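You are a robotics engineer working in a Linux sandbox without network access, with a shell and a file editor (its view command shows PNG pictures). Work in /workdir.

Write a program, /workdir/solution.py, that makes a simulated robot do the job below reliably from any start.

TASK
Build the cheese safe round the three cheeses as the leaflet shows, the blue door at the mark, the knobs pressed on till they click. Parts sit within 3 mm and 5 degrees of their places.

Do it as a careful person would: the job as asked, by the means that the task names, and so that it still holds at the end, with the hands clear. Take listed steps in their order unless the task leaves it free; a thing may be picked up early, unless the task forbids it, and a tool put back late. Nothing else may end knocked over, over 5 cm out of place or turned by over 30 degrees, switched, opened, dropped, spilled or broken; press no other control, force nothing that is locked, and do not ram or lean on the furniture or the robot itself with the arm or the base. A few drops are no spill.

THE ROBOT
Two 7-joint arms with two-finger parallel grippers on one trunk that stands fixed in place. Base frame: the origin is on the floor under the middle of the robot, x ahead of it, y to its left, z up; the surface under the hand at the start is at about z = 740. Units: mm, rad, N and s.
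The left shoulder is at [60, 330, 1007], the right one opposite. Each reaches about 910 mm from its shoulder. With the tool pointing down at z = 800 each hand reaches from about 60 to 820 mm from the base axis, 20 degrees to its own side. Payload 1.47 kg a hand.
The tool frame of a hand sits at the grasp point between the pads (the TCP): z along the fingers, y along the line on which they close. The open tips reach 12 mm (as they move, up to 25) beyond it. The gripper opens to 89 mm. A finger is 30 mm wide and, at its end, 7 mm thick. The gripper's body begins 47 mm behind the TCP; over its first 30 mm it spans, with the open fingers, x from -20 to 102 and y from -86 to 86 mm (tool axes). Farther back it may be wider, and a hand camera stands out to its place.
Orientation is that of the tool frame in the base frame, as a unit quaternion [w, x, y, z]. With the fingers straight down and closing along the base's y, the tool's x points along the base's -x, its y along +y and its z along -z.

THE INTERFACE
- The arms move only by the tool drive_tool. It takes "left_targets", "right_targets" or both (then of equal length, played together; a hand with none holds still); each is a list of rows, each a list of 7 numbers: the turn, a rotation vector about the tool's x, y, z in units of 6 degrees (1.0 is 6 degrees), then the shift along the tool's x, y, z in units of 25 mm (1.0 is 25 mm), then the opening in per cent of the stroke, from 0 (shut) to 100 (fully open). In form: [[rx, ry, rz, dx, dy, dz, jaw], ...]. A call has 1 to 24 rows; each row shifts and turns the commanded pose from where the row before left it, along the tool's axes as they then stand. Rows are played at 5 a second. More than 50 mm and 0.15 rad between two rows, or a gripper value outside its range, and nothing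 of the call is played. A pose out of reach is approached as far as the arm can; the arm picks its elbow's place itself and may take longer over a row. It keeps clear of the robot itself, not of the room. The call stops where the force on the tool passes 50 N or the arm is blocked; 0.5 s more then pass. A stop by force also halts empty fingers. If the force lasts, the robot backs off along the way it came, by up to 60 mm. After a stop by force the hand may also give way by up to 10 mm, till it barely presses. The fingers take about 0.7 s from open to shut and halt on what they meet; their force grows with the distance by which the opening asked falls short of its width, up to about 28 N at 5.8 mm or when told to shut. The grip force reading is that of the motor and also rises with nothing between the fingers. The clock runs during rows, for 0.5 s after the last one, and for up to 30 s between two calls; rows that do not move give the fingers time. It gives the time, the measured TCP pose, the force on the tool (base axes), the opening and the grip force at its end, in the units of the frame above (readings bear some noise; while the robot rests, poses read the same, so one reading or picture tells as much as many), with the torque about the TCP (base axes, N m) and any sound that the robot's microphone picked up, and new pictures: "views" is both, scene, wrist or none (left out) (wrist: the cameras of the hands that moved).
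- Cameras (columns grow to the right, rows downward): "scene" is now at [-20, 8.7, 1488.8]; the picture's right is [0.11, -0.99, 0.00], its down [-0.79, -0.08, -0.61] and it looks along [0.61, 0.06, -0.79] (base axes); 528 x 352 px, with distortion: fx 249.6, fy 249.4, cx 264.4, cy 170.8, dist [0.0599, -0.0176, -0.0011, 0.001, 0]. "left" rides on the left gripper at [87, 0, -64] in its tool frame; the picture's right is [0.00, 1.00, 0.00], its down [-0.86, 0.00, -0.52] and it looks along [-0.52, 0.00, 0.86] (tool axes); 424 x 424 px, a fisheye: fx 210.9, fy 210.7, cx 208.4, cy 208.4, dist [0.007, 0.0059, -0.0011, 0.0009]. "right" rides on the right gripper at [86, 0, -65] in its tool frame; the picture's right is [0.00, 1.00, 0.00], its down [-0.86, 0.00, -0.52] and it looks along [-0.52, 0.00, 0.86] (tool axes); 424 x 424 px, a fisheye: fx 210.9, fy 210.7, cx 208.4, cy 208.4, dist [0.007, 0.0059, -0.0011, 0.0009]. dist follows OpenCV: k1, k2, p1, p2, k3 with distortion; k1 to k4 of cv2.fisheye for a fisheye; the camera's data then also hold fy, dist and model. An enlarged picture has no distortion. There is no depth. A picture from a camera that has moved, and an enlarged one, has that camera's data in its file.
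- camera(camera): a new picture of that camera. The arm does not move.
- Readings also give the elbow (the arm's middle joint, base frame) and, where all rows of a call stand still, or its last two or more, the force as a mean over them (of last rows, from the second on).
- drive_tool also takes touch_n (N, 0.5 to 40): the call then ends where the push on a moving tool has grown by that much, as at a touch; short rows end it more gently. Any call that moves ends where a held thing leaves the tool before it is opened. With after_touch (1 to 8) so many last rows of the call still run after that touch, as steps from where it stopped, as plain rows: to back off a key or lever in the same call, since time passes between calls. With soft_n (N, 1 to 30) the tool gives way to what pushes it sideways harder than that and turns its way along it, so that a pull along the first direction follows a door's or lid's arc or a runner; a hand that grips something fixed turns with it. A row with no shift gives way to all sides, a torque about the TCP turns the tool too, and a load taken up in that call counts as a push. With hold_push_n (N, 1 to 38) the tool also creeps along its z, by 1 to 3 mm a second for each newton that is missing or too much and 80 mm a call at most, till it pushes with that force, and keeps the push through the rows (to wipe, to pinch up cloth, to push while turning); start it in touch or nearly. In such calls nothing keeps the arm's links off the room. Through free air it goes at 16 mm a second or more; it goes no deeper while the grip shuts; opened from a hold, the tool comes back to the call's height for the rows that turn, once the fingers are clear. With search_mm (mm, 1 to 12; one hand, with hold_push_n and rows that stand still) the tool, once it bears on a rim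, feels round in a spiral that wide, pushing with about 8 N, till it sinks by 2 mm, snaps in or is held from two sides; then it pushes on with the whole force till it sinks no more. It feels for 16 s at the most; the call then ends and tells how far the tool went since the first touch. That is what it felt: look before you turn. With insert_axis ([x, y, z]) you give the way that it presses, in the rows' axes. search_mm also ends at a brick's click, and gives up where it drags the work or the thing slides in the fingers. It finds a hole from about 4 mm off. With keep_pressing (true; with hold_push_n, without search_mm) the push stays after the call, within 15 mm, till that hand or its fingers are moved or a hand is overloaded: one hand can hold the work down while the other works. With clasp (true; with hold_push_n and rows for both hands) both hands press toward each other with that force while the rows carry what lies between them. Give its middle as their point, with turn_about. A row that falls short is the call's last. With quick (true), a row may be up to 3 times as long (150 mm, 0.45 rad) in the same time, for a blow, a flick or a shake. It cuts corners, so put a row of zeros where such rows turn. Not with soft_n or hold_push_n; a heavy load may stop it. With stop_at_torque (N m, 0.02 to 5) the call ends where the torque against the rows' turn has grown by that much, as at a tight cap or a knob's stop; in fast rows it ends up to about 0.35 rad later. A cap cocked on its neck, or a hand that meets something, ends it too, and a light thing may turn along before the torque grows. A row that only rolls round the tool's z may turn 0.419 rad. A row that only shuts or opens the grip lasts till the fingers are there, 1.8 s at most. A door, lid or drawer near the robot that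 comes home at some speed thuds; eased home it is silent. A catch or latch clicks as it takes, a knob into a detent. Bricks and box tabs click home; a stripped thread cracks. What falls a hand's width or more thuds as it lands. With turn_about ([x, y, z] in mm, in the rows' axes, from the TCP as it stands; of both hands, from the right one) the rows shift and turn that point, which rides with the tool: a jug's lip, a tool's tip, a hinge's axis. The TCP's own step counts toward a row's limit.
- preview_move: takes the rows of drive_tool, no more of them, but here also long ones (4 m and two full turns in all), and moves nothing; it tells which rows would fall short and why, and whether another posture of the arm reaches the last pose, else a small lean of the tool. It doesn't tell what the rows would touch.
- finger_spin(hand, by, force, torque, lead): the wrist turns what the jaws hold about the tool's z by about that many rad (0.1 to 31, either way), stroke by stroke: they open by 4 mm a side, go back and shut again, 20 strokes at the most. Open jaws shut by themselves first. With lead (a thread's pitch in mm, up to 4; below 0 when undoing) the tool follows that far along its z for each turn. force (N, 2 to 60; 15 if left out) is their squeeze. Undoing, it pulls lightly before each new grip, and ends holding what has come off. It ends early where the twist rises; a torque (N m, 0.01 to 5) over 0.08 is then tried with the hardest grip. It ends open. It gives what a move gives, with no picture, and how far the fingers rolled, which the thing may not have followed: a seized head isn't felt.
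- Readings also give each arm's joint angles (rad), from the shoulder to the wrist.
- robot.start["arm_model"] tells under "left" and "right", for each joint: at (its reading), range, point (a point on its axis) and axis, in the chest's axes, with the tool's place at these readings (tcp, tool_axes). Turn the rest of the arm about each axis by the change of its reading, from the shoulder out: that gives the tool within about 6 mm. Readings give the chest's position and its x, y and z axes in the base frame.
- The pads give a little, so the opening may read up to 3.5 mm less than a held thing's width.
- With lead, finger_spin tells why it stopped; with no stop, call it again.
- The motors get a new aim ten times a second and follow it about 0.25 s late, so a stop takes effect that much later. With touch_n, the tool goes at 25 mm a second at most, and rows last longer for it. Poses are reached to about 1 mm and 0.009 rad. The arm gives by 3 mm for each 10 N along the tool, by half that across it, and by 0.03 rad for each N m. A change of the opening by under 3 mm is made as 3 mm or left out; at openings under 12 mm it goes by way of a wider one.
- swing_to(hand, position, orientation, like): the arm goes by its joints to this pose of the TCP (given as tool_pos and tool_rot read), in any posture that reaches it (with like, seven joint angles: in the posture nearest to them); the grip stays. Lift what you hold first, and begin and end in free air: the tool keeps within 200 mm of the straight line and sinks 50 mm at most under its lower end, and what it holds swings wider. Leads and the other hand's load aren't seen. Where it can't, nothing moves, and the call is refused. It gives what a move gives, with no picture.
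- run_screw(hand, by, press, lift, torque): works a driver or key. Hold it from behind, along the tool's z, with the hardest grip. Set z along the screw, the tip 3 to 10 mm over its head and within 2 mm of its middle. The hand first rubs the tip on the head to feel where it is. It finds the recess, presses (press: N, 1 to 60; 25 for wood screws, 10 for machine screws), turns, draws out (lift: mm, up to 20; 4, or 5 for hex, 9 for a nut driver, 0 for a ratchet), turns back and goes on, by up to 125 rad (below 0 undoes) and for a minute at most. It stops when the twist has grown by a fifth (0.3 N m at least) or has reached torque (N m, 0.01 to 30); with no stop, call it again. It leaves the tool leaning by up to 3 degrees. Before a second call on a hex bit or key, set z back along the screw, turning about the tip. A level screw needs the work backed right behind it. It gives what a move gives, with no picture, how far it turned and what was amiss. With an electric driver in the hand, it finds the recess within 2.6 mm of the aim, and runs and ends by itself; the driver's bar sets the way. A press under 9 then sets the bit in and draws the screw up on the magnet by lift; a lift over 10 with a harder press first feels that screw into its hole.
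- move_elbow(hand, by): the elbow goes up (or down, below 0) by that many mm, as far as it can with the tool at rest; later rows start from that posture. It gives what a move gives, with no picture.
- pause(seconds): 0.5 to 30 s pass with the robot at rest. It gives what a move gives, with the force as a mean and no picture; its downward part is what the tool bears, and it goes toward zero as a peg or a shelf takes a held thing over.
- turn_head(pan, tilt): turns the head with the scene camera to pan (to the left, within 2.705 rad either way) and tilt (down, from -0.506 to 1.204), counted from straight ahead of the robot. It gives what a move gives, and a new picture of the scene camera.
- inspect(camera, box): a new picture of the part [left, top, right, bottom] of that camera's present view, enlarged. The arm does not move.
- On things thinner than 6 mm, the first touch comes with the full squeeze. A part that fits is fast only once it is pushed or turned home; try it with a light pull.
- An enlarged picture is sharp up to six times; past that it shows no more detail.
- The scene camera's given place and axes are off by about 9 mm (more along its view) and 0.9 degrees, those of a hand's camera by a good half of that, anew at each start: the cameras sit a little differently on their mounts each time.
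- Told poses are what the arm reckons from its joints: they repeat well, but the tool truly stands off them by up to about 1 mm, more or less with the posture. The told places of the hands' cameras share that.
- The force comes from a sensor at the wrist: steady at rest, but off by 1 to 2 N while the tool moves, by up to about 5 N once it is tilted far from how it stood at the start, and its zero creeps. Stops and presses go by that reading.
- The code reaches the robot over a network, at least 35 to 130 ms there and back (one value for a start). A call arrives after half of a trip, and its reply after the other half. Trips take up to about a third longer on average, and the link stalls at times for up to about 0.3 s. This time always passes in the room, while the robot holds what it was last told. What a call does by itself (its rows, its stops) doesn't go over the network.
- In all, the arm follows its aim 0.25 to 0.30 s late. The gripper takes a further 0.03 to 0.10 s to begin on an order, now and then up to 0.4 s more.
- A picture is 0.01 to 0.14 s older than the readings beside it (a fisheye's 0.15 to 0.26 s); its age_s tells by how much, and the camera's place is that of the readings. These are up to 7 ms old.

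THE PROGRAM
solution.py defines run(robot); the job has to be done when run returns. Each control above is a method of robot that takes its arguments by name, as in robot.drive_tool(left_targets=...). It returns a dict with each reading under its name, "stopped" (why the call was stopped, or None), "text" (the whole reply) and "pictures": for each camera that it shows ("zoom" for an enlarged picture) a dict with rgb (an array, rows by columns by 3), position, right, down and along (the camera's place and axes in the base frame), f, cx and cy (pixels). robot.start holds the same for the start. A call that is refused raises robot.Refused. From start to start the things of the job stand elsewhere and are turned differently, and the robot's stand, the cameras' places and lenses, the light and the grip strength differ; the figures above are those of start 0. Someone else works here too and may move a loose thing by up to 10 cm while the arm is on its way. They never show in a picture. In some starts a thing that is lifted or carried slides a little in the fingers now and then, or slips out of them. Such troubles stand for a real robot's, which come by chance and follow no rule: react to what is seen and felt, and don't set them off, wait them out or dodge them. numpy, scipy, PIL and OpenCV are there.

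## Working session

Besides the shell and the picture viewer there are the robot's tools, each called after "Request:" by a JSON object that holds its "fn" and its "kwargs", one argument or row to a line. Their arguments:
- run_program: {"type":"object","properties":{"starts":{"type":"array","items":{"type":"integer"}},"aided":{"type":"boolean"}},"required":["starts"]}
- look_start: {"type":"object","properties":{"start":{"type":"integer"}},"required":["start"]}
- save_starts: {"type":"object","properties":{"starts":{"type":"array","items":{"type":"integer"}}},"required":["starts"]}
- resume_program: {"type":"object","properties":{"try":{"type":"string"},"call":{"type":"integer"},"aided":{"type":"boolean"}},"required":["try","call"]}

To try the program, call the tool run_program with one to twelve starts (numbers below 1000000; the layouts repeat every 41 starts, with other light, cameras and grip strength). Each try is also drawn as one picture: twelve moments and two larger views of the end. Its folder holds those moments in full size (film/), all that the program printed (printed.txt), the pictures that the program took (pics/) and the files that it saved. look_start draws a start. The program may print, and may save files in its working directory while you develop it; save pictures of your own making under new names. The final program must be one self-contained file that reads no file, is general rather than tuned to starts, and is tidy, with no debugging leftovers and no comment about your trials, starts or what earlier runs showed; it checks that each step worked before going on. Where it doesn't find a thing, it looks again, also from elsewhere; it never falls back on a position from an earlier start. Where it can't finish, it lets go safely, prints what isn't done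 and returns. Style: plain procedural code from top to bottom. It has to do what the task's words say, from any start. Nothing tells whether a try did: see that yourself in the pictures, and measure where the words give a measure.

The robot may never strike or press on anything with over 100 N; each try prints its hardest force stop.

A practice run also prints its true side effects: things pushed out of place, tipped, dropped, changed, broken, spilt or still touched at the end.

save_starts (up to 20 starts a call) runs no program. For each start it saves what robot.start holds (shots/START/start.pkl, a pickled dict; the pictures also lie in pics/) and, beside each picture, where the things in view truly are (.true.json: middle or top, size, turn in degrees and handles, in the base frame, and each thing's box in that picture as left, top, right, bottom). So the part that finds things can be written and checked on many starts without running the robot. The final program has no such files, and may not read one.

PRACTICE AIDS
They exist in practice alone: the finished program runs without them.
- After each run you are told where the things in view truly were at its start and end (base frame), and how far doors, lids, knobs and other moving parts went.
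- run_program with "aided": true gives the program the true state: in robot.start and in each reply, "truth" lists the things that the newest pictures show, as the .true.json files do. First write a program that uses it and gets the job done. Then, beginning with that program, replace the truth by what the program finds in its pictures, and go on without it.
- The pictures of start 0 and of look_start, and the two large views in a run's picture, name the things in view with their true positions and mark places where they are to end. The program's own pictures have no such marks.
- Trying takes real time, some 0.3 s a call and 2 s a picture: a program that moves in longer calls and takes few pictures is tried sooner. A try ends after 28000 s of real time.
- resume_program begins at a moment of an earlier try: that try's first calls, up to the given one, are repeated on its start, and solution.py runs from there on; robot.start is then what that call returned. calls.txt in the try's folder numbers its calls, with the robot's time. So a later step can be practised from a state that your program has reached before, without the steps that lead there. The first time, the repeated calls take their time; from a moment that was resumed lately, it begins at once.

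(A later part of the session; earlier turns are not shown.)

```bash
cd /workdir; cat dev/build.sh dev/hooks.py dev/full.py dev/log.sh dev/x_carry.py dev/ed.py dev/sv.py; ls dev runs
```

```text
#!/bin/bash
# usage: build.sh            final program
#        build.sh dev        with logging
#        build.sh RUN STEP   with logging, resuming after that step of that run
#        build.sh file.py    with a test file
cd /workdir
if [ -z "$1" ]; then cat src/[a-z]_*.py > solution.py
elif [ -f "$1" ]; then cat src/[a-z]_*.py dev/hooks.py dev/full.py "$1" > solution.py
else cat src/[a-z]_*.py dev/hooks.py dev/full.py > solution.py
  if [ -n "$2" ]; then r=$(basename $(ls -d runs/$1*|head -1)); echo "RESUME=('$r',$2)" >> solution.py; grep "== $(printf %02d $2):" runs/$r/printed.txt; fi
fi
python -m py_compile solution.py && (python -m pyflakes solution.py 2>/dev/null | grep -v redefinition; wc -l solution.py)
# ---- dev hooks
import pickle, time, traceback
from PIL import Image
np.set_printoptions(precision=2,suppress=True,linewidth=200)
DBG={'n':0,'calls':0,'save':True,'t0':time.time(),'verbose':True}
def draw(pic,items,k=1.5):
    im=cv2.resize(np.asarray(pic['rgb']),None,fx=k,fy=k,interpolation=cv2.INTER_CUBIC)
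    for (kind,pose,edges,others),col in items:
        pts,_=outline(pic,kind,pose,EDGES.get(kind) if edges is None else edges,list(others))
        if len(pts):
            for u in project(pic,eye_of(pic),apply(pose,pts)): cv2.circle(im,tuple(np.rint(((u+.5)*k-.5)*16).astype(int).tolist()),12,col,-1,cv2.LINE_AA,4)
    return im
_fit=fit
def fit(pics,kind,pose,span,slack=None,edges=None,others=(),pivot=np.eye(4)):
    Q,sh=_fit(pics,kind,pose,span,slack,edges,others,pivot); DBG['n']+=1
    print(f"  [{DBG['calls']}] fit#{DBG['n']} {kind} d{untwist(inv(pose@pivot)@Q@pivot)} share {sh:.2f} at {Q[:3,3]} {yaw_of(Q):.1f}")
    if DBG['save']:
        Image.fromarray(draw(pics[0],[((kind,Q,edges,others),(255,0,255))])).save(f"fit{DBG['n']:03d}.jpg",quality=88)
        slim=[{k:v for k,v in p.items() if k not in('soft','colours')} for p in pics]
        if len(pics)==1: pickle.dump((slim,kind,pose,span,slack,edges,others,pivot,dict(mount)),open(f"fit{DBG['n']:03d}.pkl",'wb'))
    return Q,sh
_call=call
def call(command,**a):
    DBG['calls']+=1
    r=_call(command,**a)
    snd=[l for l in r.get('text','').split('\n') if any(w in l.lower() for w in('sound','click','thud','heard','slid','slip','out of reach'))]
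    if (r.get('stopped') and ('as much as was asked' not in r['stopped'] or a.get('touch_n') in (8.0,20.0,6.0))) or snd: print(f"  [{DBG['calls']}] {command} t={r.get('time_s')} stopped={str(r.get('stopped'))[:150]} {snd}")
    return r
def keep(label):
    st=dict(link={k:v for k,v in link.items() if k not in("robot","pans")},jaw=jaw,mount=mount,things=things,seat=seat,load=load,fitted=fitted,calls=DBG['calls'])
    pickle.dump(st,open(f'state_{label}.pkl','wb')); print(f"== {label}: call {DBG['calls']} t={link['now']['time_s']} real {time.time()-DBG['t0']:.0f} q {np.array(link['now'][link['at work']+'_joint angles'])[:3]}")
def restore(robot,path):
    st=pickle.load(open(path,'rb'))
    for k in('link','jaw','mount','things','seat','load'): globals()[k].update(st[k])
    fitted[:]=st.get('fitted',[]); link.setdefault('bound for',(None,None)); link.setdefault("heard",""); link["pans"]=itertools.cycle((0.1,-0.1,0.0)); link['robot']=robot; DBG['calls']=st['calls']
def show():
    print(' | '.join(f"{n} {p[0,3]:.1f},{p[1,3]:.1f},{yaw_of(p):.1f}" for n,p in things.items()))
def trace(name,extra=lambda *a,**k:''):
    f=globals()[name]
    def g(*a,**k):
        r=f(*a,**k); h=a[0] if a and isinstance(a[0],str) and a[0] in SHOULDER else None
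        s=f" pos {tool(h)[:3,3]} F {force(h)} w {opening(h)} g {link['now'][h+'_gripper_force']}" if h else ''
        print(f"  [{DBG['calls']}] {name} t={link['now']['time_s']} {[round(float(x),1) if not isinstance(x,str) else x for x in a if isinstance(x,(str,int,float))]} -> {round(r,2) if isinstance(r,float) else str(r)[:17] if isinstance(r,(str,bool,np.bool_)) else ''}{s} {extra(*a,**k)}")
        return r
    globals()[name]=g
for n in('set_jaw','lower'): trace(n)
trace('adjust',lambda c,*a:f"{mount[c]} {things['base'][:2,3]} {yaw_of(things['base']):.2f}")
trace('settle',lambda h,goal,point=(0,0,0),*a,**k:f"miss {(apply(goal,point)-apply(tool(h)@load[h][1],point))@goal[:3,:3]} rot {untwist(inv(goal)@tool(h)@load[h][1])[3:]}")
trace('dip'); trace('press')
_mo=mouth_of
def mouth_of(g):
    m,h=_mo(g); print('  mouth',untwist(inv(g)@m),'half',round(h,2)); return m,h
MID={'cheese':18,'post':67.5,'panel':64,'door':83,'knob':10.5,'roof':17}
def tru(pose,kind):
    T=[t for t in link['now'].get('truth',[]) if t['name'].split('_')[0].split(' ')[0]==kind or kind in t['name'] and 'rack' not in t['name']]
    if not T: return ''
    m=(pose@frame(z=MID[kind]))[:3,3]; t=min(T,key=lambda t:np.linalg.norm(np.array(t['centre'])-m))
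    return f"truth-belief {np.array(t['centre'])-m}"
_fl=fit_load
def fit_load(*a):
    global fit
    f,fit=fit,_fit
    try: r=_fl(*a)
    finally: fit=f
    DBG['merit']=r[1]; return r
def _note(what,hand,before,pic):
    name,held=load[hand]; DBG['n']+=1
    print(f"  [{DBG['calls']}] {what}#{DBG['n']} {name} slid {untwist(held@inv(before))} merit {DBG['merit']:.2f} {tru(tool(hand)@held,kind_of(name))}")
    k=kind_of(name); Image.fromarray(draw(pic,[((k,tool(hand)@held,HELD_EDGES.get(k),all_but()),(255,0,255))])).save(f"fit{DBG['n']:03d}.jpg",quality=88)
    pickle.dump(({k:v for k,v in pic.items() if k not in('soft','colours')},hand,name,before,tool(hand),dict(things),dict(mount)),open(f"held{DBG['n']:03d}.pkl",'wb'))
_sl=search_load
def search_load(hand,pic,slack):
    b=load[hand][1]
    try: _sl(hand,pic,slack)
    finally: _note('head' if pic['camera']=='scene' else 'hand',hand,b,pic)
_lk=look
def look(*a):
    DBG['pic']=_lk(*a); return DBG['pic']
_ml=measure_load
def measure_load(hand):
    n,b=load[hand]; _ml(hand)
    if kind_of(n)=='panel': _note('edge',hand,b,DBG['pic'])
# ---- dev tail
_persist=persist
DBG['step']=0; DBG['skip']=0
def persist(step,*a):
    DBG['step']+=1
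    if DBG['step']<=DBG['skip']: return
    label=f"{DBG['step']:02d}"
    what=step.__name__+(' '+kind_of(a[0][0]) if step.__name__=='install' else '')
    print('## step',label,what)
    r=_persist(step,*a); keep(label)
    if DBG['step']<=2: show()
    return r
_init=Trouble.__init__
def _tinit(self,*a):
    DBG.setdefault('tr',[]).append((DBG['calls'],a[0][:50])); _init(self,*a); fr=traceback.extract_stack()[:-1]
    print(f"!! [{DBG['calls']}] t={link['now']['time_s']} TROUBLE {a} in",' < '.join(f.name for f in fr[::-1][:6]))
Trouble.__init__=_tinit
_cg=choose_grasp
def choose_grasp(names,goal,hands):
    r=_cg(names,goal,hands)
    if goal is not None and r[1]: print(f"  [{DBG['calls']}] grasp cost {r[0]:.1f} {r[1]} {r[2]} at {things[r[2]][:3,3]} tilt {np.degrees(np.arccos(min(1,-r[3][2,2]))):.0f}")
    return r
_cs=choose_site
def choose_site():
    p=_cs(); print('  site',p[-1][:2,3],'from',p[0][:2,3],'turn',round(wrap(yaw_of(p[-1])-yaw_of(p[0]))),'strain',site_strain(p[-1][None]),in_the_way(p)); return p
_fo=follow
def follow(pics,name):
    b=things[name][:2,3].copy(); r=_fo(pics,name); print(f"  [{DBG['calls']}] follow {name} {r} {b} -> {things[name][:2,3]}")
    if DBG['save']: pickle.dump([{k:v for k,v in p.items() if k not in('soft','colours')} for p in pics],open(f"follow{DBG['calls']:03d}.pkl",'wb'))
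    return r
_ov=overview
def overview():
    pics=_ov(); pickle.dump([{k:v for k,v in p.items() if k not in('soft','colours')} for p in pics],open(f"survey{DBG['calls']:03d}.pkl",'wb')); return pics
_run=run
RESUME=None
def run(robot):
    global wake
    if RESUME:
        DBG['skip']=RESUME[1]; wake=lambda r: restore(r,f'/workdir/runs/{RESUME[0]}/state_{RESUME[1]:02d}.pkl')
    try: _run(robot)
    except Exception: traceback.print_exc(file=__import__('sys').stdout); print('!! CRASH')
    show(); print(('.'*999+'\n')*3+'== end',link['now']['time_s'],'real',round(time.time()-DBG['t0']),'fitted',len(fitted),'troubles',DBG.get('tr'))
#!/bin/bash
# log.sh RUN from to  (steps)
r=$(ls -d /workdir/runs/$1*|head -1)
awk -v a="## step $(printf %02d $2)" -v b="## step $(printf %02d $(($3+1)))" 'index($0,a)==1{p=1} index($0,b)==1{p=0} p' $r/printed.txt | grep -v '^\.\.\.\.' | sed -E 's/ +/ /g; s/\[ /[/g; s/ \]/]/g; s/-0\. /0 /g; s/0\. /0 /g' | cut -c1-${W:-170}

# ---- carry test
DBG['save']=False
fit=_fit
def knobs_true(cam='scene'):
    r=call("camera",camera=cam)
    return [np.round(t['centre']).astype(int).tolist() for t in r.get('truth',[]) if 'knob' in t['name']]
def run(robot):
    wake(robot); _persist(find_kit); i=0; events=0
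    while link['now']['time_s']<600 and events<7:
        i+=1
        try:
            names=[n for n in KNOBS if n in things]
            if not names: break
            hand=pick_up(names,None,('right',)); name=load[hand][0]
            at=free_place('right',name,frame(600,-300),[things['base']])
            pose=best_hold(hand,'knob',at,inv(load[hand][1]),30,all_but())[1]
            hover(hand,pose,22); p=tool(hand); print('@@ carry',i,'t',link['now']['time_s'],'w',opening(hand),'g',link['now']['right_gripper_force'])
            for k in range(4): drive(hand,[frame(0,s*38,0)@p for s in (1,0,-1,0)*3+(0,)])
            measure_load(hand)
            rise(hand,-30,3.0,touch_n=3.0); release(hand,at)
        except Trouble as t:
            print('@@ trouble',t,'at',tool('right')[:3,3],'yaw',round(yaw_of(tool('right'))),'t',link['now']['time_s'],'w',opening('right'))
            if 'slipped' in str(t):
                events+=1
                for k in range(2):
                    print('@@   ',link['now']['time_s'],knobs_true('right')); call('pause',seconds=2.5)
            try: look_again(); print('@@ found',[things[n][:3,3] for n in sorted(fallen) if n in things])
            except Trouble as t: print('@@ lost',t)
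        except Exception: traceback.print_exc(file=__import__('sys').stdout); break
    print(('.'*999+'\n')*3,'events',events,'carries',i)
def sub(f,a,b):
    f='/workdir/src/'+f; s=open(f).read(); assert s.count(a)==1,(f,a,s.count(a)); open(f,'w').write(s.replace(a,b))
def func(f,name,new):
    import re
    f='/workdir/src/'+f; s=open(f).read(); m=re.search(r'^def %s\(.*?(?=^\S|\Z)'%name,s,re.S|re.M); assert m,(f,name)
    rest=s[m.end():]
    open(f,'w').write(s[:m.start()]+(new.strip('\n')+'\n\n\n' if new else '')+rest)
# sv.py RUN CALL idx... : show survey pictures
exec(open('/workdir/dev/off.py').read())
P=pickle.load(open(glob.glob(f'/workdir/runs/{sys.argv[1]}*/survey{int(sys.argv[2]):03d}.pkl')[0],'rb'))
save([np.asarray(P[int(i)]['rgb']) for i in sys.argv[3:]],2)
dev:
a.py
b.py
build.sh
c.py
e1.py
e2.py
e3.py
e4.py
e5.py
e6.py
ed.py
fits.sh
full.py
geo.py
heldcases.pkl
hooks.py
kin.py
lib0.py
log.sh
m.png
m2.png
mont.py
montage.py
off.py
p.py
r1.py
r2.py
r3.py
r4.py
r5.py
r6.py
slides.py
src_033
sv.py
t1.py
t10.py
t11.py
t12.py
t13.py
t14.py
t15.py
t16.py
t2.py
t3.py
t4.py
t5.py
t6.py
t7.py
t8.py
t9.py
x_carry.py
x_drop.py

runs:
002_start0
003_start0
004_start0
005_start0
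006_start0
007_start0
008_start1
009_start0
009_start1
009_start10
009_start11
009_start2
009_start3
009_start4
009_start5
009_start6
009_start7
009_start8
009_start9
010_start0
011_start0
012_start1
013_start1
014_start1
015_start1
016_start1
017_start1
018_start1
019_start1
020_start1
021_start1
022_start1
023_start1
024_start0
024_start4
025_start0
026_start0
026_start4
027_start4
028_start0
028_start4
028_start7
028_start9
029_start7
030_start0
031_start0
031_start2
031_start3
031_start5
031_start7
031_start9
032_start0
032_start7
032_start9
033_start12
033_start13
033_start14
033_start15
033_start16
033_start17
033_start18
033_start19
034_start15
035_start15
036_start0
036_start15
036_start16
036_start18
037_start0
037_start15
037_start16
037_start18
```

```bash
cd /workdir; for r in runs/037_start*; do echo $r; grep "@@\|TROUBLE\|Error\|stopped=" $r/printed.txt | grep -v "@@ carry" | sed -E 's/ +/ /g' | cut -c1-200; done | head -120
```

```text
runs/037_start0
 [117] drive_tool t=217.1 stopped=stopped in row 13 (right hand): the held thing left the tool; the commanded pose is now the measured one []
!! [117] t=217.1 TROUBLE ('the knob slipped out of the fingers',) in check_load < drive < run < <module> < _run_code < _run_module_as_main
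@@ trouble the knob slipped out of the fingers at [ 564.7 -382.3 789.1] yaw 45 t 217.1 w 16.8
@@ 217.1 [[563, -406, 750], [433, 140, 750], [539, -70, 750]]
@@ 220.3 [[563, -406, 750], [433, 140, 750], [539, -70, 750]]
@@ found [array([ 561., -405., 740.])]
 [159] drive_tool t=289.4 stopped=stopped in row 13 (right hand): the held thing left the tool; the commanded pose is now the measured one []
!! [159] t=289.4 TROUBLE ('the knob slipped out of the fingers',) in check_load < drive < run < <module> < _run_code < _run_module_as_main
@@ trouble the knob slipped out of the fingers at [ 564.4 -382.6 789.9] yaw -60 t 289.4 w 15.6
@@ 289.4 [[539, -458, 749], [433, 140, 750], [539, -70, 750]]
@@ 292.6 [[539, -458, 749], [433, 140, 750], [539, -70, 750]]
@@ found [array([ 540., -459., 740.])]
 [281] drive_tool t=498.3 stopped=stopped in row 9 (right hand): the held thing left the tool; the commanded pose is now the measured one []
!! [281] t=498.3 TROUBLE ('the knob slipped out of the fingers',) in check_load < drive < run < <module> < _run_code < _run_module_as_main
@@ trouble the knob slipped out of the fingers at [ 565.3 -385.7 789.6] yaw 30 t 498.3 w 16.4
@@ 498.3 [[569, -356, 750], [433, 140, 750], [539, -70, 750]]
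@@ 501.5 [[569, -356, 750], [433, 140, 750], [539, -70, 750]]
@@ found [array([ 567., -357., 740.])]
runs/037_start15
 [70] drive_tool t=135.2 stopped=stopped in row 7 (right hand): the held thing left the tool; the commanded pose is now the measured one []
!! [70] t=135.2 TROUBLE ('the knob slipped out of the fingers',) in check_load < drive < run < <module> < _run_code < _run_module_as_main
@@ trouble the knob slipped out of the fingers at [ 600.6 -506.3 787. ] yaw 30 t 135.2 w 16.7
@@ 135.2 [[455, -47, 750], [477, 125, 750], [659, -452, 749]]
@@ 138.4 [[455, -47, 750], [477, 125, 750], [661, -449, 749]]
@@ found [array([ 660., -447., 740.])]
 [210] drive_tool t=383.5 stopped=stopped in row 2 (right hand): the held thing left the tool; the commanded pose is now the measured one []
!! [210] t=383.5 TROUBLE ('the knob slipped out of the fingers',) in check_load < drive < run < <module> < _run_code < _run_module_as_main
@@ trouble the knob slipped out of the fingers at [ 600.7 -469.7 789.4] yaw 30 t 383.5 w 16.1
@@ 383.5 [[455, -47, 750], [477, 125, 750], [600, -501, 750]]
@@ 386.8 [[455, -47, 750], [477, 125, 750], [600, -501, 750]]
@@ found [array([ 600., -501., 740.])]
 [235] drive_tool t=425.8 stopped=stopped in row 11 (right hand): the held thing left the tool; the commanded pose is now the measured one []
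!! [235] t=425.8 TROUBLE ('the knob slipped out of the fingers',) in check_load < drive < run < <module> < _run_code < _run_module_as_main
@@ trouble the knob slipped out of the fingers at [ 600.6 -518.2 788.5] yaw -60 t 425.8 w 16.4
@@ 425.8 [[455, -47, 750], [477, 125, 750], [603, -534, 750]]
@@ 429.0 [[455, -47, 750], [477, 125, 750], [603, -534, 750]]
@@ found [array([ 603., -534., 740.])]
 [325] drive_tool t=581.4 stopped=stopped in row 6 (right hand): the held thing left the tool; the commanded pose is now the measured one []
!! [325] t=581.4 TROUBLE ('the knob slipped out of the fingers',) in check_load < drive < run < <module> < _run_code < _run_module_as_main
@@ trouble the knob slipped out of the fingers at [ 599.8 -498. 789.5] yaw -60 t 581.4 w 17.1
@@ 581.4 [[455, -47, 750], [477, 125, 750], [670, -550, 750]]
@@ 584.7 [[455, -47, 750], [477, 125, 750], [669, -551, 750]]
@@ found [array([ 672., -552., 740.])]
 [351] drive_tool t=625.5 stopped=stopped in row 7 (right hand): the held thing left the tool; the commanded pose is now the measured one []
!! [351] t=625.5 TROUBLE ('the knob slipped out of the fingers',) in check_load < drive < rise < stand_up < pick_up < run
@@ trouble the knob slipped out of the fingers at [ 637.3 -538.1 778.5] yaw 41 t 625.5 w 16.4
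@@ 625.5 [[455, -47, 750], [477, 125, 750], [628, -566, 749]]
@@ 628.8 [[455, -47, 750], [477, 125, 750], [628, -566, 749]]
@@ found [array([ 630., -564., 740.])]
runs/037_start16
 [30] drive_tool t=62.5 stopped=stopped in row 9 (right hand): the held thing left the tool; the commanded pose is now the measured one []
!! [30] t=62.5 TROUBLE ('the knob slipped out of the fingers',) in check_load < drive < run < <module> < _run_code < _run_module_as_main
@@ trouble the knob slipped out of the fingers at [ 601. -411.3 789.5] yaw 45 t 62.5 w 16.5
@@ 62.5 [[354, 138, 750], [359, 92, 750], [280, -13, 750]]
@@ 65.7 [[354, 138, 750], [359, 92, 750], [280, -13, 750]]
@@ found [array([ 633., -405., 740.])]
 [121] drive_tool t=222.2 stopped=stopped in row 8 (right hand): the held thing left the tool; the commanded pose is now the measured one []
!! [121] t=222.2 TROUBLE ('the knob slipped out of the fingers',) in check_load < drive < run < <module> < _run_code < _run_module_as_main
@@ trouble the knob slipped out of the fingers at [ 599.3 -433. 790.2] yaw 30 t 222.2 w 16.5
@@ 222.2 [[354, 138, 750], [359, 92, 750], [280, -13, 750]]
@@ 225.3 [[354, 138, 750], [359, 92, 750], [280, -13, 750]]
@@ found [array([ 555., -375., 740.])]
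 [263] drive_tool t=461.7 stopped=stopped in row 7 (right hand): the held thing left the tool; the commanded pose is now the measured one []
!! [263] t=461.7 TROUBLE ('the knob slipped out of the fingers',) in check_load < drive < run < <module> < _run_code < _run_module_as_main
@@ trouble the knob slipped out of the fingers at [ 600.3 -433.5 790.9] yaw 30 t 461.7 w 17.1
@@ 461.7 [[354, 138, 750], [359, 92, 750], [280, -13, 750]]
@@ 464.8 [[354, 138, 750], [359, 92, 750], [280, -13, 750]]
 [268] drive_tool t=469.6 stopped=None ['right hand out of reach, approached as far as the arm can: row 5 (row 5: joint 6 at its end (1 is at the shoulder); short by 22.0 mm and 0.0 rad)']
 [269] drive_tool t=470.6 stopped=None ['right hand out of reach, approached as far as the arm can: row 1 (row 1: joint 6 at its end (1 is at the shoulder); short by 18.0 mm and 0.122 rad)']
!! [269] t=470.6 TROUBLE ('the right hand was stopped on its way',) in travel < park < clear_hand < look_again < run < <module>
@@ found [array([ 612., -348., 740.])]
 [287] drive_tool t=503.1 stopped=stopped in row 11 (right hand): the held thing left the tool; the commanded pose is now the measured one []
!! [287] t=503.1 TROUBLE ('the knob slipped out of the fingers',) in check_load < drive < run < <module> < _run_code < _run_module_as_main
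@@ trouble the knob slipped out of the fingers at [ 600.4 -418.9 788.5] yaw 0 t 503.1 w 17.1
@@ 503.1 [[354, 138, 750], [359, 92, 750], [561, -364, 749]]
@@ 506.3 [[354, 138, 750], [359, 92, 750], [560, -362, 749]]
@@ found [array([ 558., -363., 740.]), array([ 612., -348., 740.])]
runs/037_start18
 [70] drive_tool t=147.5 stopped=stopped in row 8 (right hand): the held thing left the tool; the commanded pose is now the measured one []
!! [70] t=147.5 TROUBLE ('the knob slipped out of the fingers',) in check_load < drive < run < <module> < _run_code < _run_module_as_main
@@ trouble the knob slipped out of the fingers at [ 431.3 -316.2 788.3] yaw 45 t 147.5 w 16.8
@@ 147.5 [[396, 194, 750], [390, 21, 750], [434, -274, 750]]
@@ 150.8 [[396, 194, 750], [390, 21, 750], [434, -274, 750]]
@@ found [array([ 432., -273., 740.])]
 [229] drive_tool t=422.0 stopped=stopped in row 8 (right hand): the held thing left the tool; the commanded pose is now the measured one []
!! [229] t=422.0 TROUBLE ('the knob slipped out of the fingers',) in check_load < drive < run < <module> < _run_code < _run_module_as_main
@@ trouble the knob slipped out of the fingers at [ 432.3 -320.6 789.2] yaw -45 t 422.0 w 16.4
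@@ 422.0 [[396, 194, 750], [390, 21, 750], [441, -271, 750]]
@@ 425.3 [[396, 194, 750], [390, 21, 750], [441, -271, 750]]
@@ found [array([ 441., -270., 740.])]
```

```bash
cd /workdir; sed -E 's/ +/ /g' runs/037_start0/printed.txt | awk '/t 289.4/{p=1} p{print; n++} n>22{exit}' | cut -c1-170; echo; sed -E 's/ +/ /g' runs/037_start15/printed.txt | awk '/t 581.4/{p=1} p{print; n++} n>24{exit}' | cut -c1-170; echo; sed -E 's/ +/ /g' runs/037_start16/printed.txt | awk '/t 503.1/{p=1} p{print; n++} n>24{exit}' | cut -c1-170; cat dev/x_drop.py; cat dev/off.py dev/p.py
```

```text
@@ trouble the knob slipped out of the fingers at [ 564.4 -382.6 789.9] yaw -60 t 289.4 w 15.6
@@ 289.4 [[539, -458, 749], [433, 140, 750], [539, -70, 750]]
@@ 292.6 [[539, -458, 749], [433, 140, 750], [539, -70, 750]]
@@ found [array([ 540., -459., 740.])]
 [181] set_jaw t=324.9 ['right', 17.0] -> pos [ 538.9 -448.3 769.9] F [0.1 0.4 0. ] w 18.8 g 18.5 
 [185] set_jaw t=333.6 ['right', 42.0] -> pos [ 530.5 -455.2 765.5] F [ 0.6 0.5 -0.5] w 41.6 g 0.2 
 [192] set_jaw t=343.8 ['right', 17.0] -> pos [ 540.5 -443.9 766.7] F [ 0.6 0.5 -0.2] w 18.8 g 16.8 
@@ carry 9 t 346.5 w 18.8 g 16.6
 [200] hand#7 knob 1 slid [ 0.58 -0.12 -0.78 -0.26 -0. 0. ] merit 0.87 truth-belief [ 0.01 0.53 -0.08]
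 [202] set_jaw t=365.4 ['right', 42.0] -> pos [ 563.7 -383.6 766.2] F [ 0.4 0.5 -0.2] w 42.4 g 0.0 
 [209] set_jaw t=373.4 ['right', 17.0] -> pos [ 563.5 -384.6 767.8] F [ 0.5 0. -0.1] w 18.8 g 18.7 
@@ carry 10 t 375.5 w 18.8 g 18.1
 [217] hand#8 knob 1 slid [ 0.26 -0.5 -0.83 -0.76 0. -0.03] merit 0.87 truth-belief [ 0.32 -0.13 -0.93]
 [219] set_jaw t=394.4 ['right', 42.0] -> pos [ 565.9 -384.5 767.5] F [ 0.4 0.2 -0.3] w 42.4 g 0.1 
 [226] set_jaw t=402.4 ['right', 17.0] -> pos [ 565.8 -384.5 767. ] F [ 0.4 0.3 -0.4] w 18.8 g 18.0 
@@ carry 11 t 404.5 w 18.8 g 18.4
 [234] hand#9 knob 1 slid [ 0.49 0.04 -0.67 -0.07 0. -0. ] merit 0.87 truth-belief [ 0.08 0.51 -0.87]
 [236] set_jaw t=423.0 ['right', 42.0] -> pos [ 564. -383.9 767. ] F [ 0.6 0.3 -0.2] w 42.0 g 0.1 
 [243] set_jaw t=431.5 ['right', 17.0] -> pos [ 563.7 -382.9 767.6] F [ 0.4 0.3 -0.2] w 18.8 g 16.2 
@@ carry 12 t 433.6 w 18.8 g 16.3
 [251] hand#10 knob 1 slid [ 0.28 -0.04 -0.61 0.02 0. -0.01] merit 0.93 truth-belief [-0.2 0.41 -0.7 ]
 [253] set_jaw t=452.5 ['right', 42.0] -> pos [ 564.2 -384.4 767.2] F [ 0.4 0. -0.2] w 42.4 g 0.0 
 [260] set_jaw t=461.1 ['right', 17.0] -> pos [ 563.3 -385.1 767.1] F [ 0.4 0.1 -0.2] w 18.8 g 18.8 

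@@ trouble the knob slipped out of the fingers at [ 599.8 -498. 789.5] yaw -60 t 581.4 w 17.1
@@ 581.4 [[455, -47, 750], [477, 125, 750], [670, -550, 750]]
@@ 584.7 [[455, -47, 750], [477, 125, 750], [669, -551, 750]]
@@ found [array([ 672., -552., 740.])]
 [348] set_jaw t=618.1 ['right', 17.0] -> pos [ 665.2 -539.9 770.1] F [-0.5 0. 0.7] w 18.9 g 17.5 
 [351] drive_tool t=625.5 stopped=stopped in row 7 (right hand): the held thing left the tool; the commanded pose is now the measured one []
!! [351] t=625.5 TROUBLE ('the knob slipped out of the fingers',) in check_load < drive < rise < stand_up < pick_up < run
@@ trouble the knob slipped out of the fingers at [ 637.3 -538.1 778.5] yaw 41 t 625.5 w 16.4
@@ 625.5 [[455, -47, 750], [477, 125, 750], [628, -566, 749]]
@@ 628.8 [[455, -47, 750], [477, 125, 750], [628, -566, 749]]
@@ found [array([ 630., -564., 740.])]
..........................................................................................................................................................................
..........................................................................................................................................................................
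..........................................................................................................................................................................
 events 5 carries 17

@@ trouble the knob slipped out of the fingers at [ 600.4 -418.9 788.5] yaw 0 t 503.1 w 17.1
@@ 503.1 [[354, 138, 750], [359, 92, 750], [561, -364, 749]]
@@ 506.3 [[354, 138, 750], [359, 92, 750], [560, -362, 749]]
@@ found [array([ 558., -363., 740.]), array([ 612., -348., 740.])]
 [309] set_jaw t=533.8 ['right', 17.0] -> pos [ 562.8 -371.2 767.2] F [-0.3 0. -0.4] w 21.3 g 18.3 
 [313] set_jaw t=540.7 ['right', 42.0] -> pos [ 569.4 -427.9 765.1] F [-0.4 -0.3 -0.3] w 42.3 g 0.1 
 [320] set_jaw t=551.7 ['right', 17.0] -> pos [ 572.6 -414. 769.6] F [-0.5 0.2 0. ] w 18.9 g 18.3 
 [324] set_jaw t=559.9 ['right', 42.0] -> pos [ 567.1 -431.1 766.9] F [ 0. -0.1 -0.7] w 42.0 g 0.1 
 [331] set_jaw t=569.3 ['right', 17.0] -> pos [ 576.9 -421.3 768.9] F [-0.7 0.1 -0.3] w 18.9 g 18.8 
@@ carry 14 t 571.5 w 18.9 g 18.5
 [339] hand#10 knob 2 slid [-0.05 -0.12 -0.28 -0.01 0. 0.01] merit 0.89 truth-belief [ 0.06 -0.26 -0.08]
 [341] set_jaw t=589.7 ['right', 42.0] -> pos [ 599.6 -420. 768.4] F [-0.6 0.3 -0.3] w 41.7 g 0.1 
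 [348] set_jaw t=597.3 ['right', 17.0] -> pos [ 599.4 -419.8 767.8] F [-0.2 -0.1 -0.5] w 18.9 g 17.9 
@@ carry 15 t 599.5 w 18.9 g 17.5
 [356] hand#11 knob 2 slid [ 0.41 -0.03 -0.59 0.14 -0. -0.01] merit 0.92 truth-belief [-0.67 -0.76 -0.29]
 [358] set_jaw t=619.2 ['right', 42.0] -> pos [ 599.9 -421.8 767.1] F [-0.3 -0.2 0.1] w 41.7 g 0.0 
..........................................................................................................................................................................
..........................................................................................................................................................................
..........................................................................................................................................................................
 events 4 carries 15

# ---- drop test
def knobs_true():
    call("turn_head",pan=0.0,tilt=0.85)
    return [(t['name'],np.round(t['centre']).tolist()) for t in link['now'].get('truth',[]) if 'knob' in t['name']]
def drop(hand,name,at,height,speed):
    start=frame(at[0],at[1]-(120 if speed else 0),TABLE)
    pose=best_hold(hand,'knob',start,inv(load[hand][1]),height,all_but())[1]
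    hover(hand,pose,height)
    del load[hand]
    way=tool(hand)[:3,:3].T@np.array([0,speed/5,0])/25
    rows=[[0,0,0,*way,0]]*2+[[0,0,0,*way,30]]*2
    call('drive_tool',**{hand+'_targets':[list(map(float,r)) for r in rows]}); jaw[hand]=STROKE*.3
    call('pause',seconds=3); fallen.add(name)
def run(robot):
    restore(robot,'/workdir/runs/033_start15/state_14.pkl'); link['bound for']=(None,None)
    for i,(h,v) in enumerate([(200,0),(200,0),(200,200),(25,200),(55,200),(100,0),(200,0),(200,200),(150,0),(55,200)]):
        try:
            name=[n for n in KNOBS if n in things][i%len([n for n in KNOBS if n in things])]
            hand=pick_up([name],None,('right',))
            at=free_place('right',name,frame(600,-280),[things['base']])[:2,3]
            drop(hand,name,at,h,v); park(hand)
            print('@@ drop',name,h,v,'at',at,knobs_true())
            look_again()
            print('@@ found',things[name][:3,3],'off',things[name][:2,3]-at)
            hand=pick_up([name],None,('right','left'))
            goal=free_place(hand,name,frame(500,-450),[things['base']]); set_down(hand,goal)
            print('@@ recovered',link['now']['time_s'])
        except Trouble as t:
            print('@@ failed',t)
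            try: clear_hand()
            except Trouble: pass
        except Exception: traceback.print_exc(file=__import__('sys').stdout); break
    print(('.'*999+'\n')*3)
# offline loader
import sys, pickle, json, time, glob
from PIL import Image
for f in sorted(glob.glob('/workdir/src/[a-y]_*.py')): exec(compile(open(f).read(),f,'exec'))
np.set_printoptions(precision=2,suppress=True,linewidth=200)
for c in('scene','left','right'): mount[c]=np.zeros(6)
def loadpic(path):
    d=json.load(open(path+'.json')); d['rgb']=np.array(Image.open(path+'.png').convert('RGB')); return d
def truth(s): return json.load(open(f'/workdir/shots/{s}/pics/000_scene.true.json'))['things']
def draw(pic,items,k=2):
    im=cv2.resize(np.asarray(pic['rgb']),None,fx=k,fy=k,interpolation=cv2.INTER_CUBIC)
    for kind,pose,edges in items:
        pts,_=outline(pic,kind,pose,EDGES.get(kind) if edges is None else edges,[])
        if len(pts):
            for u in project(pic,eye_of(pic),apply(pose,pts)): cv2.circle(im,tuple(np.rint(((u+.5)*k-.5)*16).astype(int).tolist()),14,(255,0,255),-1,cv2.LINE_AA,4)
    return im
def save(ims,cols,name='/workdir/dev/m.png'):
    h=max(i.shape[0] for i in ims); w=max(i.shape[1] for i in ims); rows=(len(ims)+cols-1)//cols
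    M=np.zeros((rows*h,cols*w,3),np.uint8)
    for k,i in enumerate(ims): M[(k//cols)*h:(k//cols)*h+i.shape[0],(k%cols)*w:(k%cols)*w+i.shape[1]]=i
    Image.fromarray(M).save(name)
def replay(path):
    slim,kind,pose,span,slack,edges,others,pivot,m=pickle.load(open(path,'rb')); mount.update(m)
    pics=[dict(p,soft=cv2.GaussianBlur(np.asarray(p["rgb"], np.float32), (0, 0), 0.7)) for p in slim]
    return pics,kind,pose,span,slack,edges,others,pivot
def misses(pic,kind,pose,edges=None,others=(),lit=False,reach=4):
    pts,ways=outline(pic,kind,pose,EDGES.get(kind) if edges is None else edges,list(others))
    pts,pix,nor=edge_matches(pic,pose,pts,ways,reach,lit)
    s=np.linalg.norm(sensitivity(pic,pose,pts,nor)[:,:3],axis=1)
    return pts,((pix-project(pic,eye_of(pic),apply(pose,pts)))*nor).sum(1)/s
exec(open('/workdir/dev/off.py').read())
link['now']={}; link['at work']='right'
for h in SHOULDER:
    P=park_pose(h); link['now'][h+'_tool_pos']=P[:3,3]; link['now'][h+'_tool_rot']=np.roll(Rotation.from_matrix(P[:3,:3]).as_quat(),1); link['now'][h+'_gripper_width']=88
ims=[]
def plot(path,extra=()):
    im=np.full((350,560,3),255,np.uint8)
    px=lambda p:np.rint(np.c_[(560-p[:,1])/2,(950-p[:,0])/2]).astype(np.int32)
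    def poly(pose,solid,c,t=1): cv2.polylines(im,[px(apply(pose,[[solid[0,0],solid[0,1],0],[solid[1,0],solid[0,1],0],[solid[1,0],solid[1,1],0],[solid[0,0],solid[1,1],0]]))],True,c,t)
    bl=in_the_way(path)
    for n in things: poly(things[n],SOLIDS[kind_of(n)][0],(255,0,0) if n in bl else (0,0,0))
    for p in path[::3]: poly(p,SOLIDS['base'][0],(200,200,255))
    poly(path[-1],SOLIDS['base'][0],(0,0,255),2)
    for p in (path[0],path[-1]): poly(p,box(-35,35,-100,-92,0,0),(0,0,255),2)
    for p in extra: poly(p,box(-8,8,-8,8,0,0),(0,160,0),2)
    cv2.polylines(im,[px(np.array([[np.polyval(link['edge'],y),y] for y in(-600,600)]))],False,(0,150,0))
    return im
for s in (map(int,sys.argv[1:]) if sys.argv[1:] else range(12)):
    things.clear(); seat.clear(); mount['scene']=np.zeros(6)
    pics=[picture(p,'scene') for p in pickle.load(open(f'runs/009_start{s}/survey.pkl','rb'))]
    b=[frame(*x['centre'][:2],740,x['yaw']) for x in truth(s) if 'base' in x['name']][0]
    things['base']=b; register_head(pics); find_edge(pics); survey(pics); [refine(pics,n) for n in ("roof",*RACKED)]; m=missing(); t=time.time()
    path=choose_site(); t=time.time()-t; site=path[-1]; bl=in_the_way(path)
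    g=sliding_grip(path) if len(path)>1 else (0,None,None)
    print(s,m,'site',site[:2,3],'turn',round(wrap(yaw_of(site)-yaw_of(b))),'dL',round(apart(site,frame(60,330))),'strain',site_strain(site[None]),'grip',round(g[0],1),g[1:3],bl,f'{t:.1f}s')
    ims.append(plot(path,[free_place(n,path) for n in bl]))
    print('    rack err',np.mean([ (things[f'post {i+1}'][:2,3]-x['centre'][:2]) for i,x in enumerate([x for x in truth(s) if 'grooved' in x['name']])],0),np.mean([ (things[f'panel {i+1}'][:2,3]-x['centre'][:2]) for i,x in enumerate([x for x in truth(s) if 'gauze' in x['name']])],0))
save(ims,3)
```

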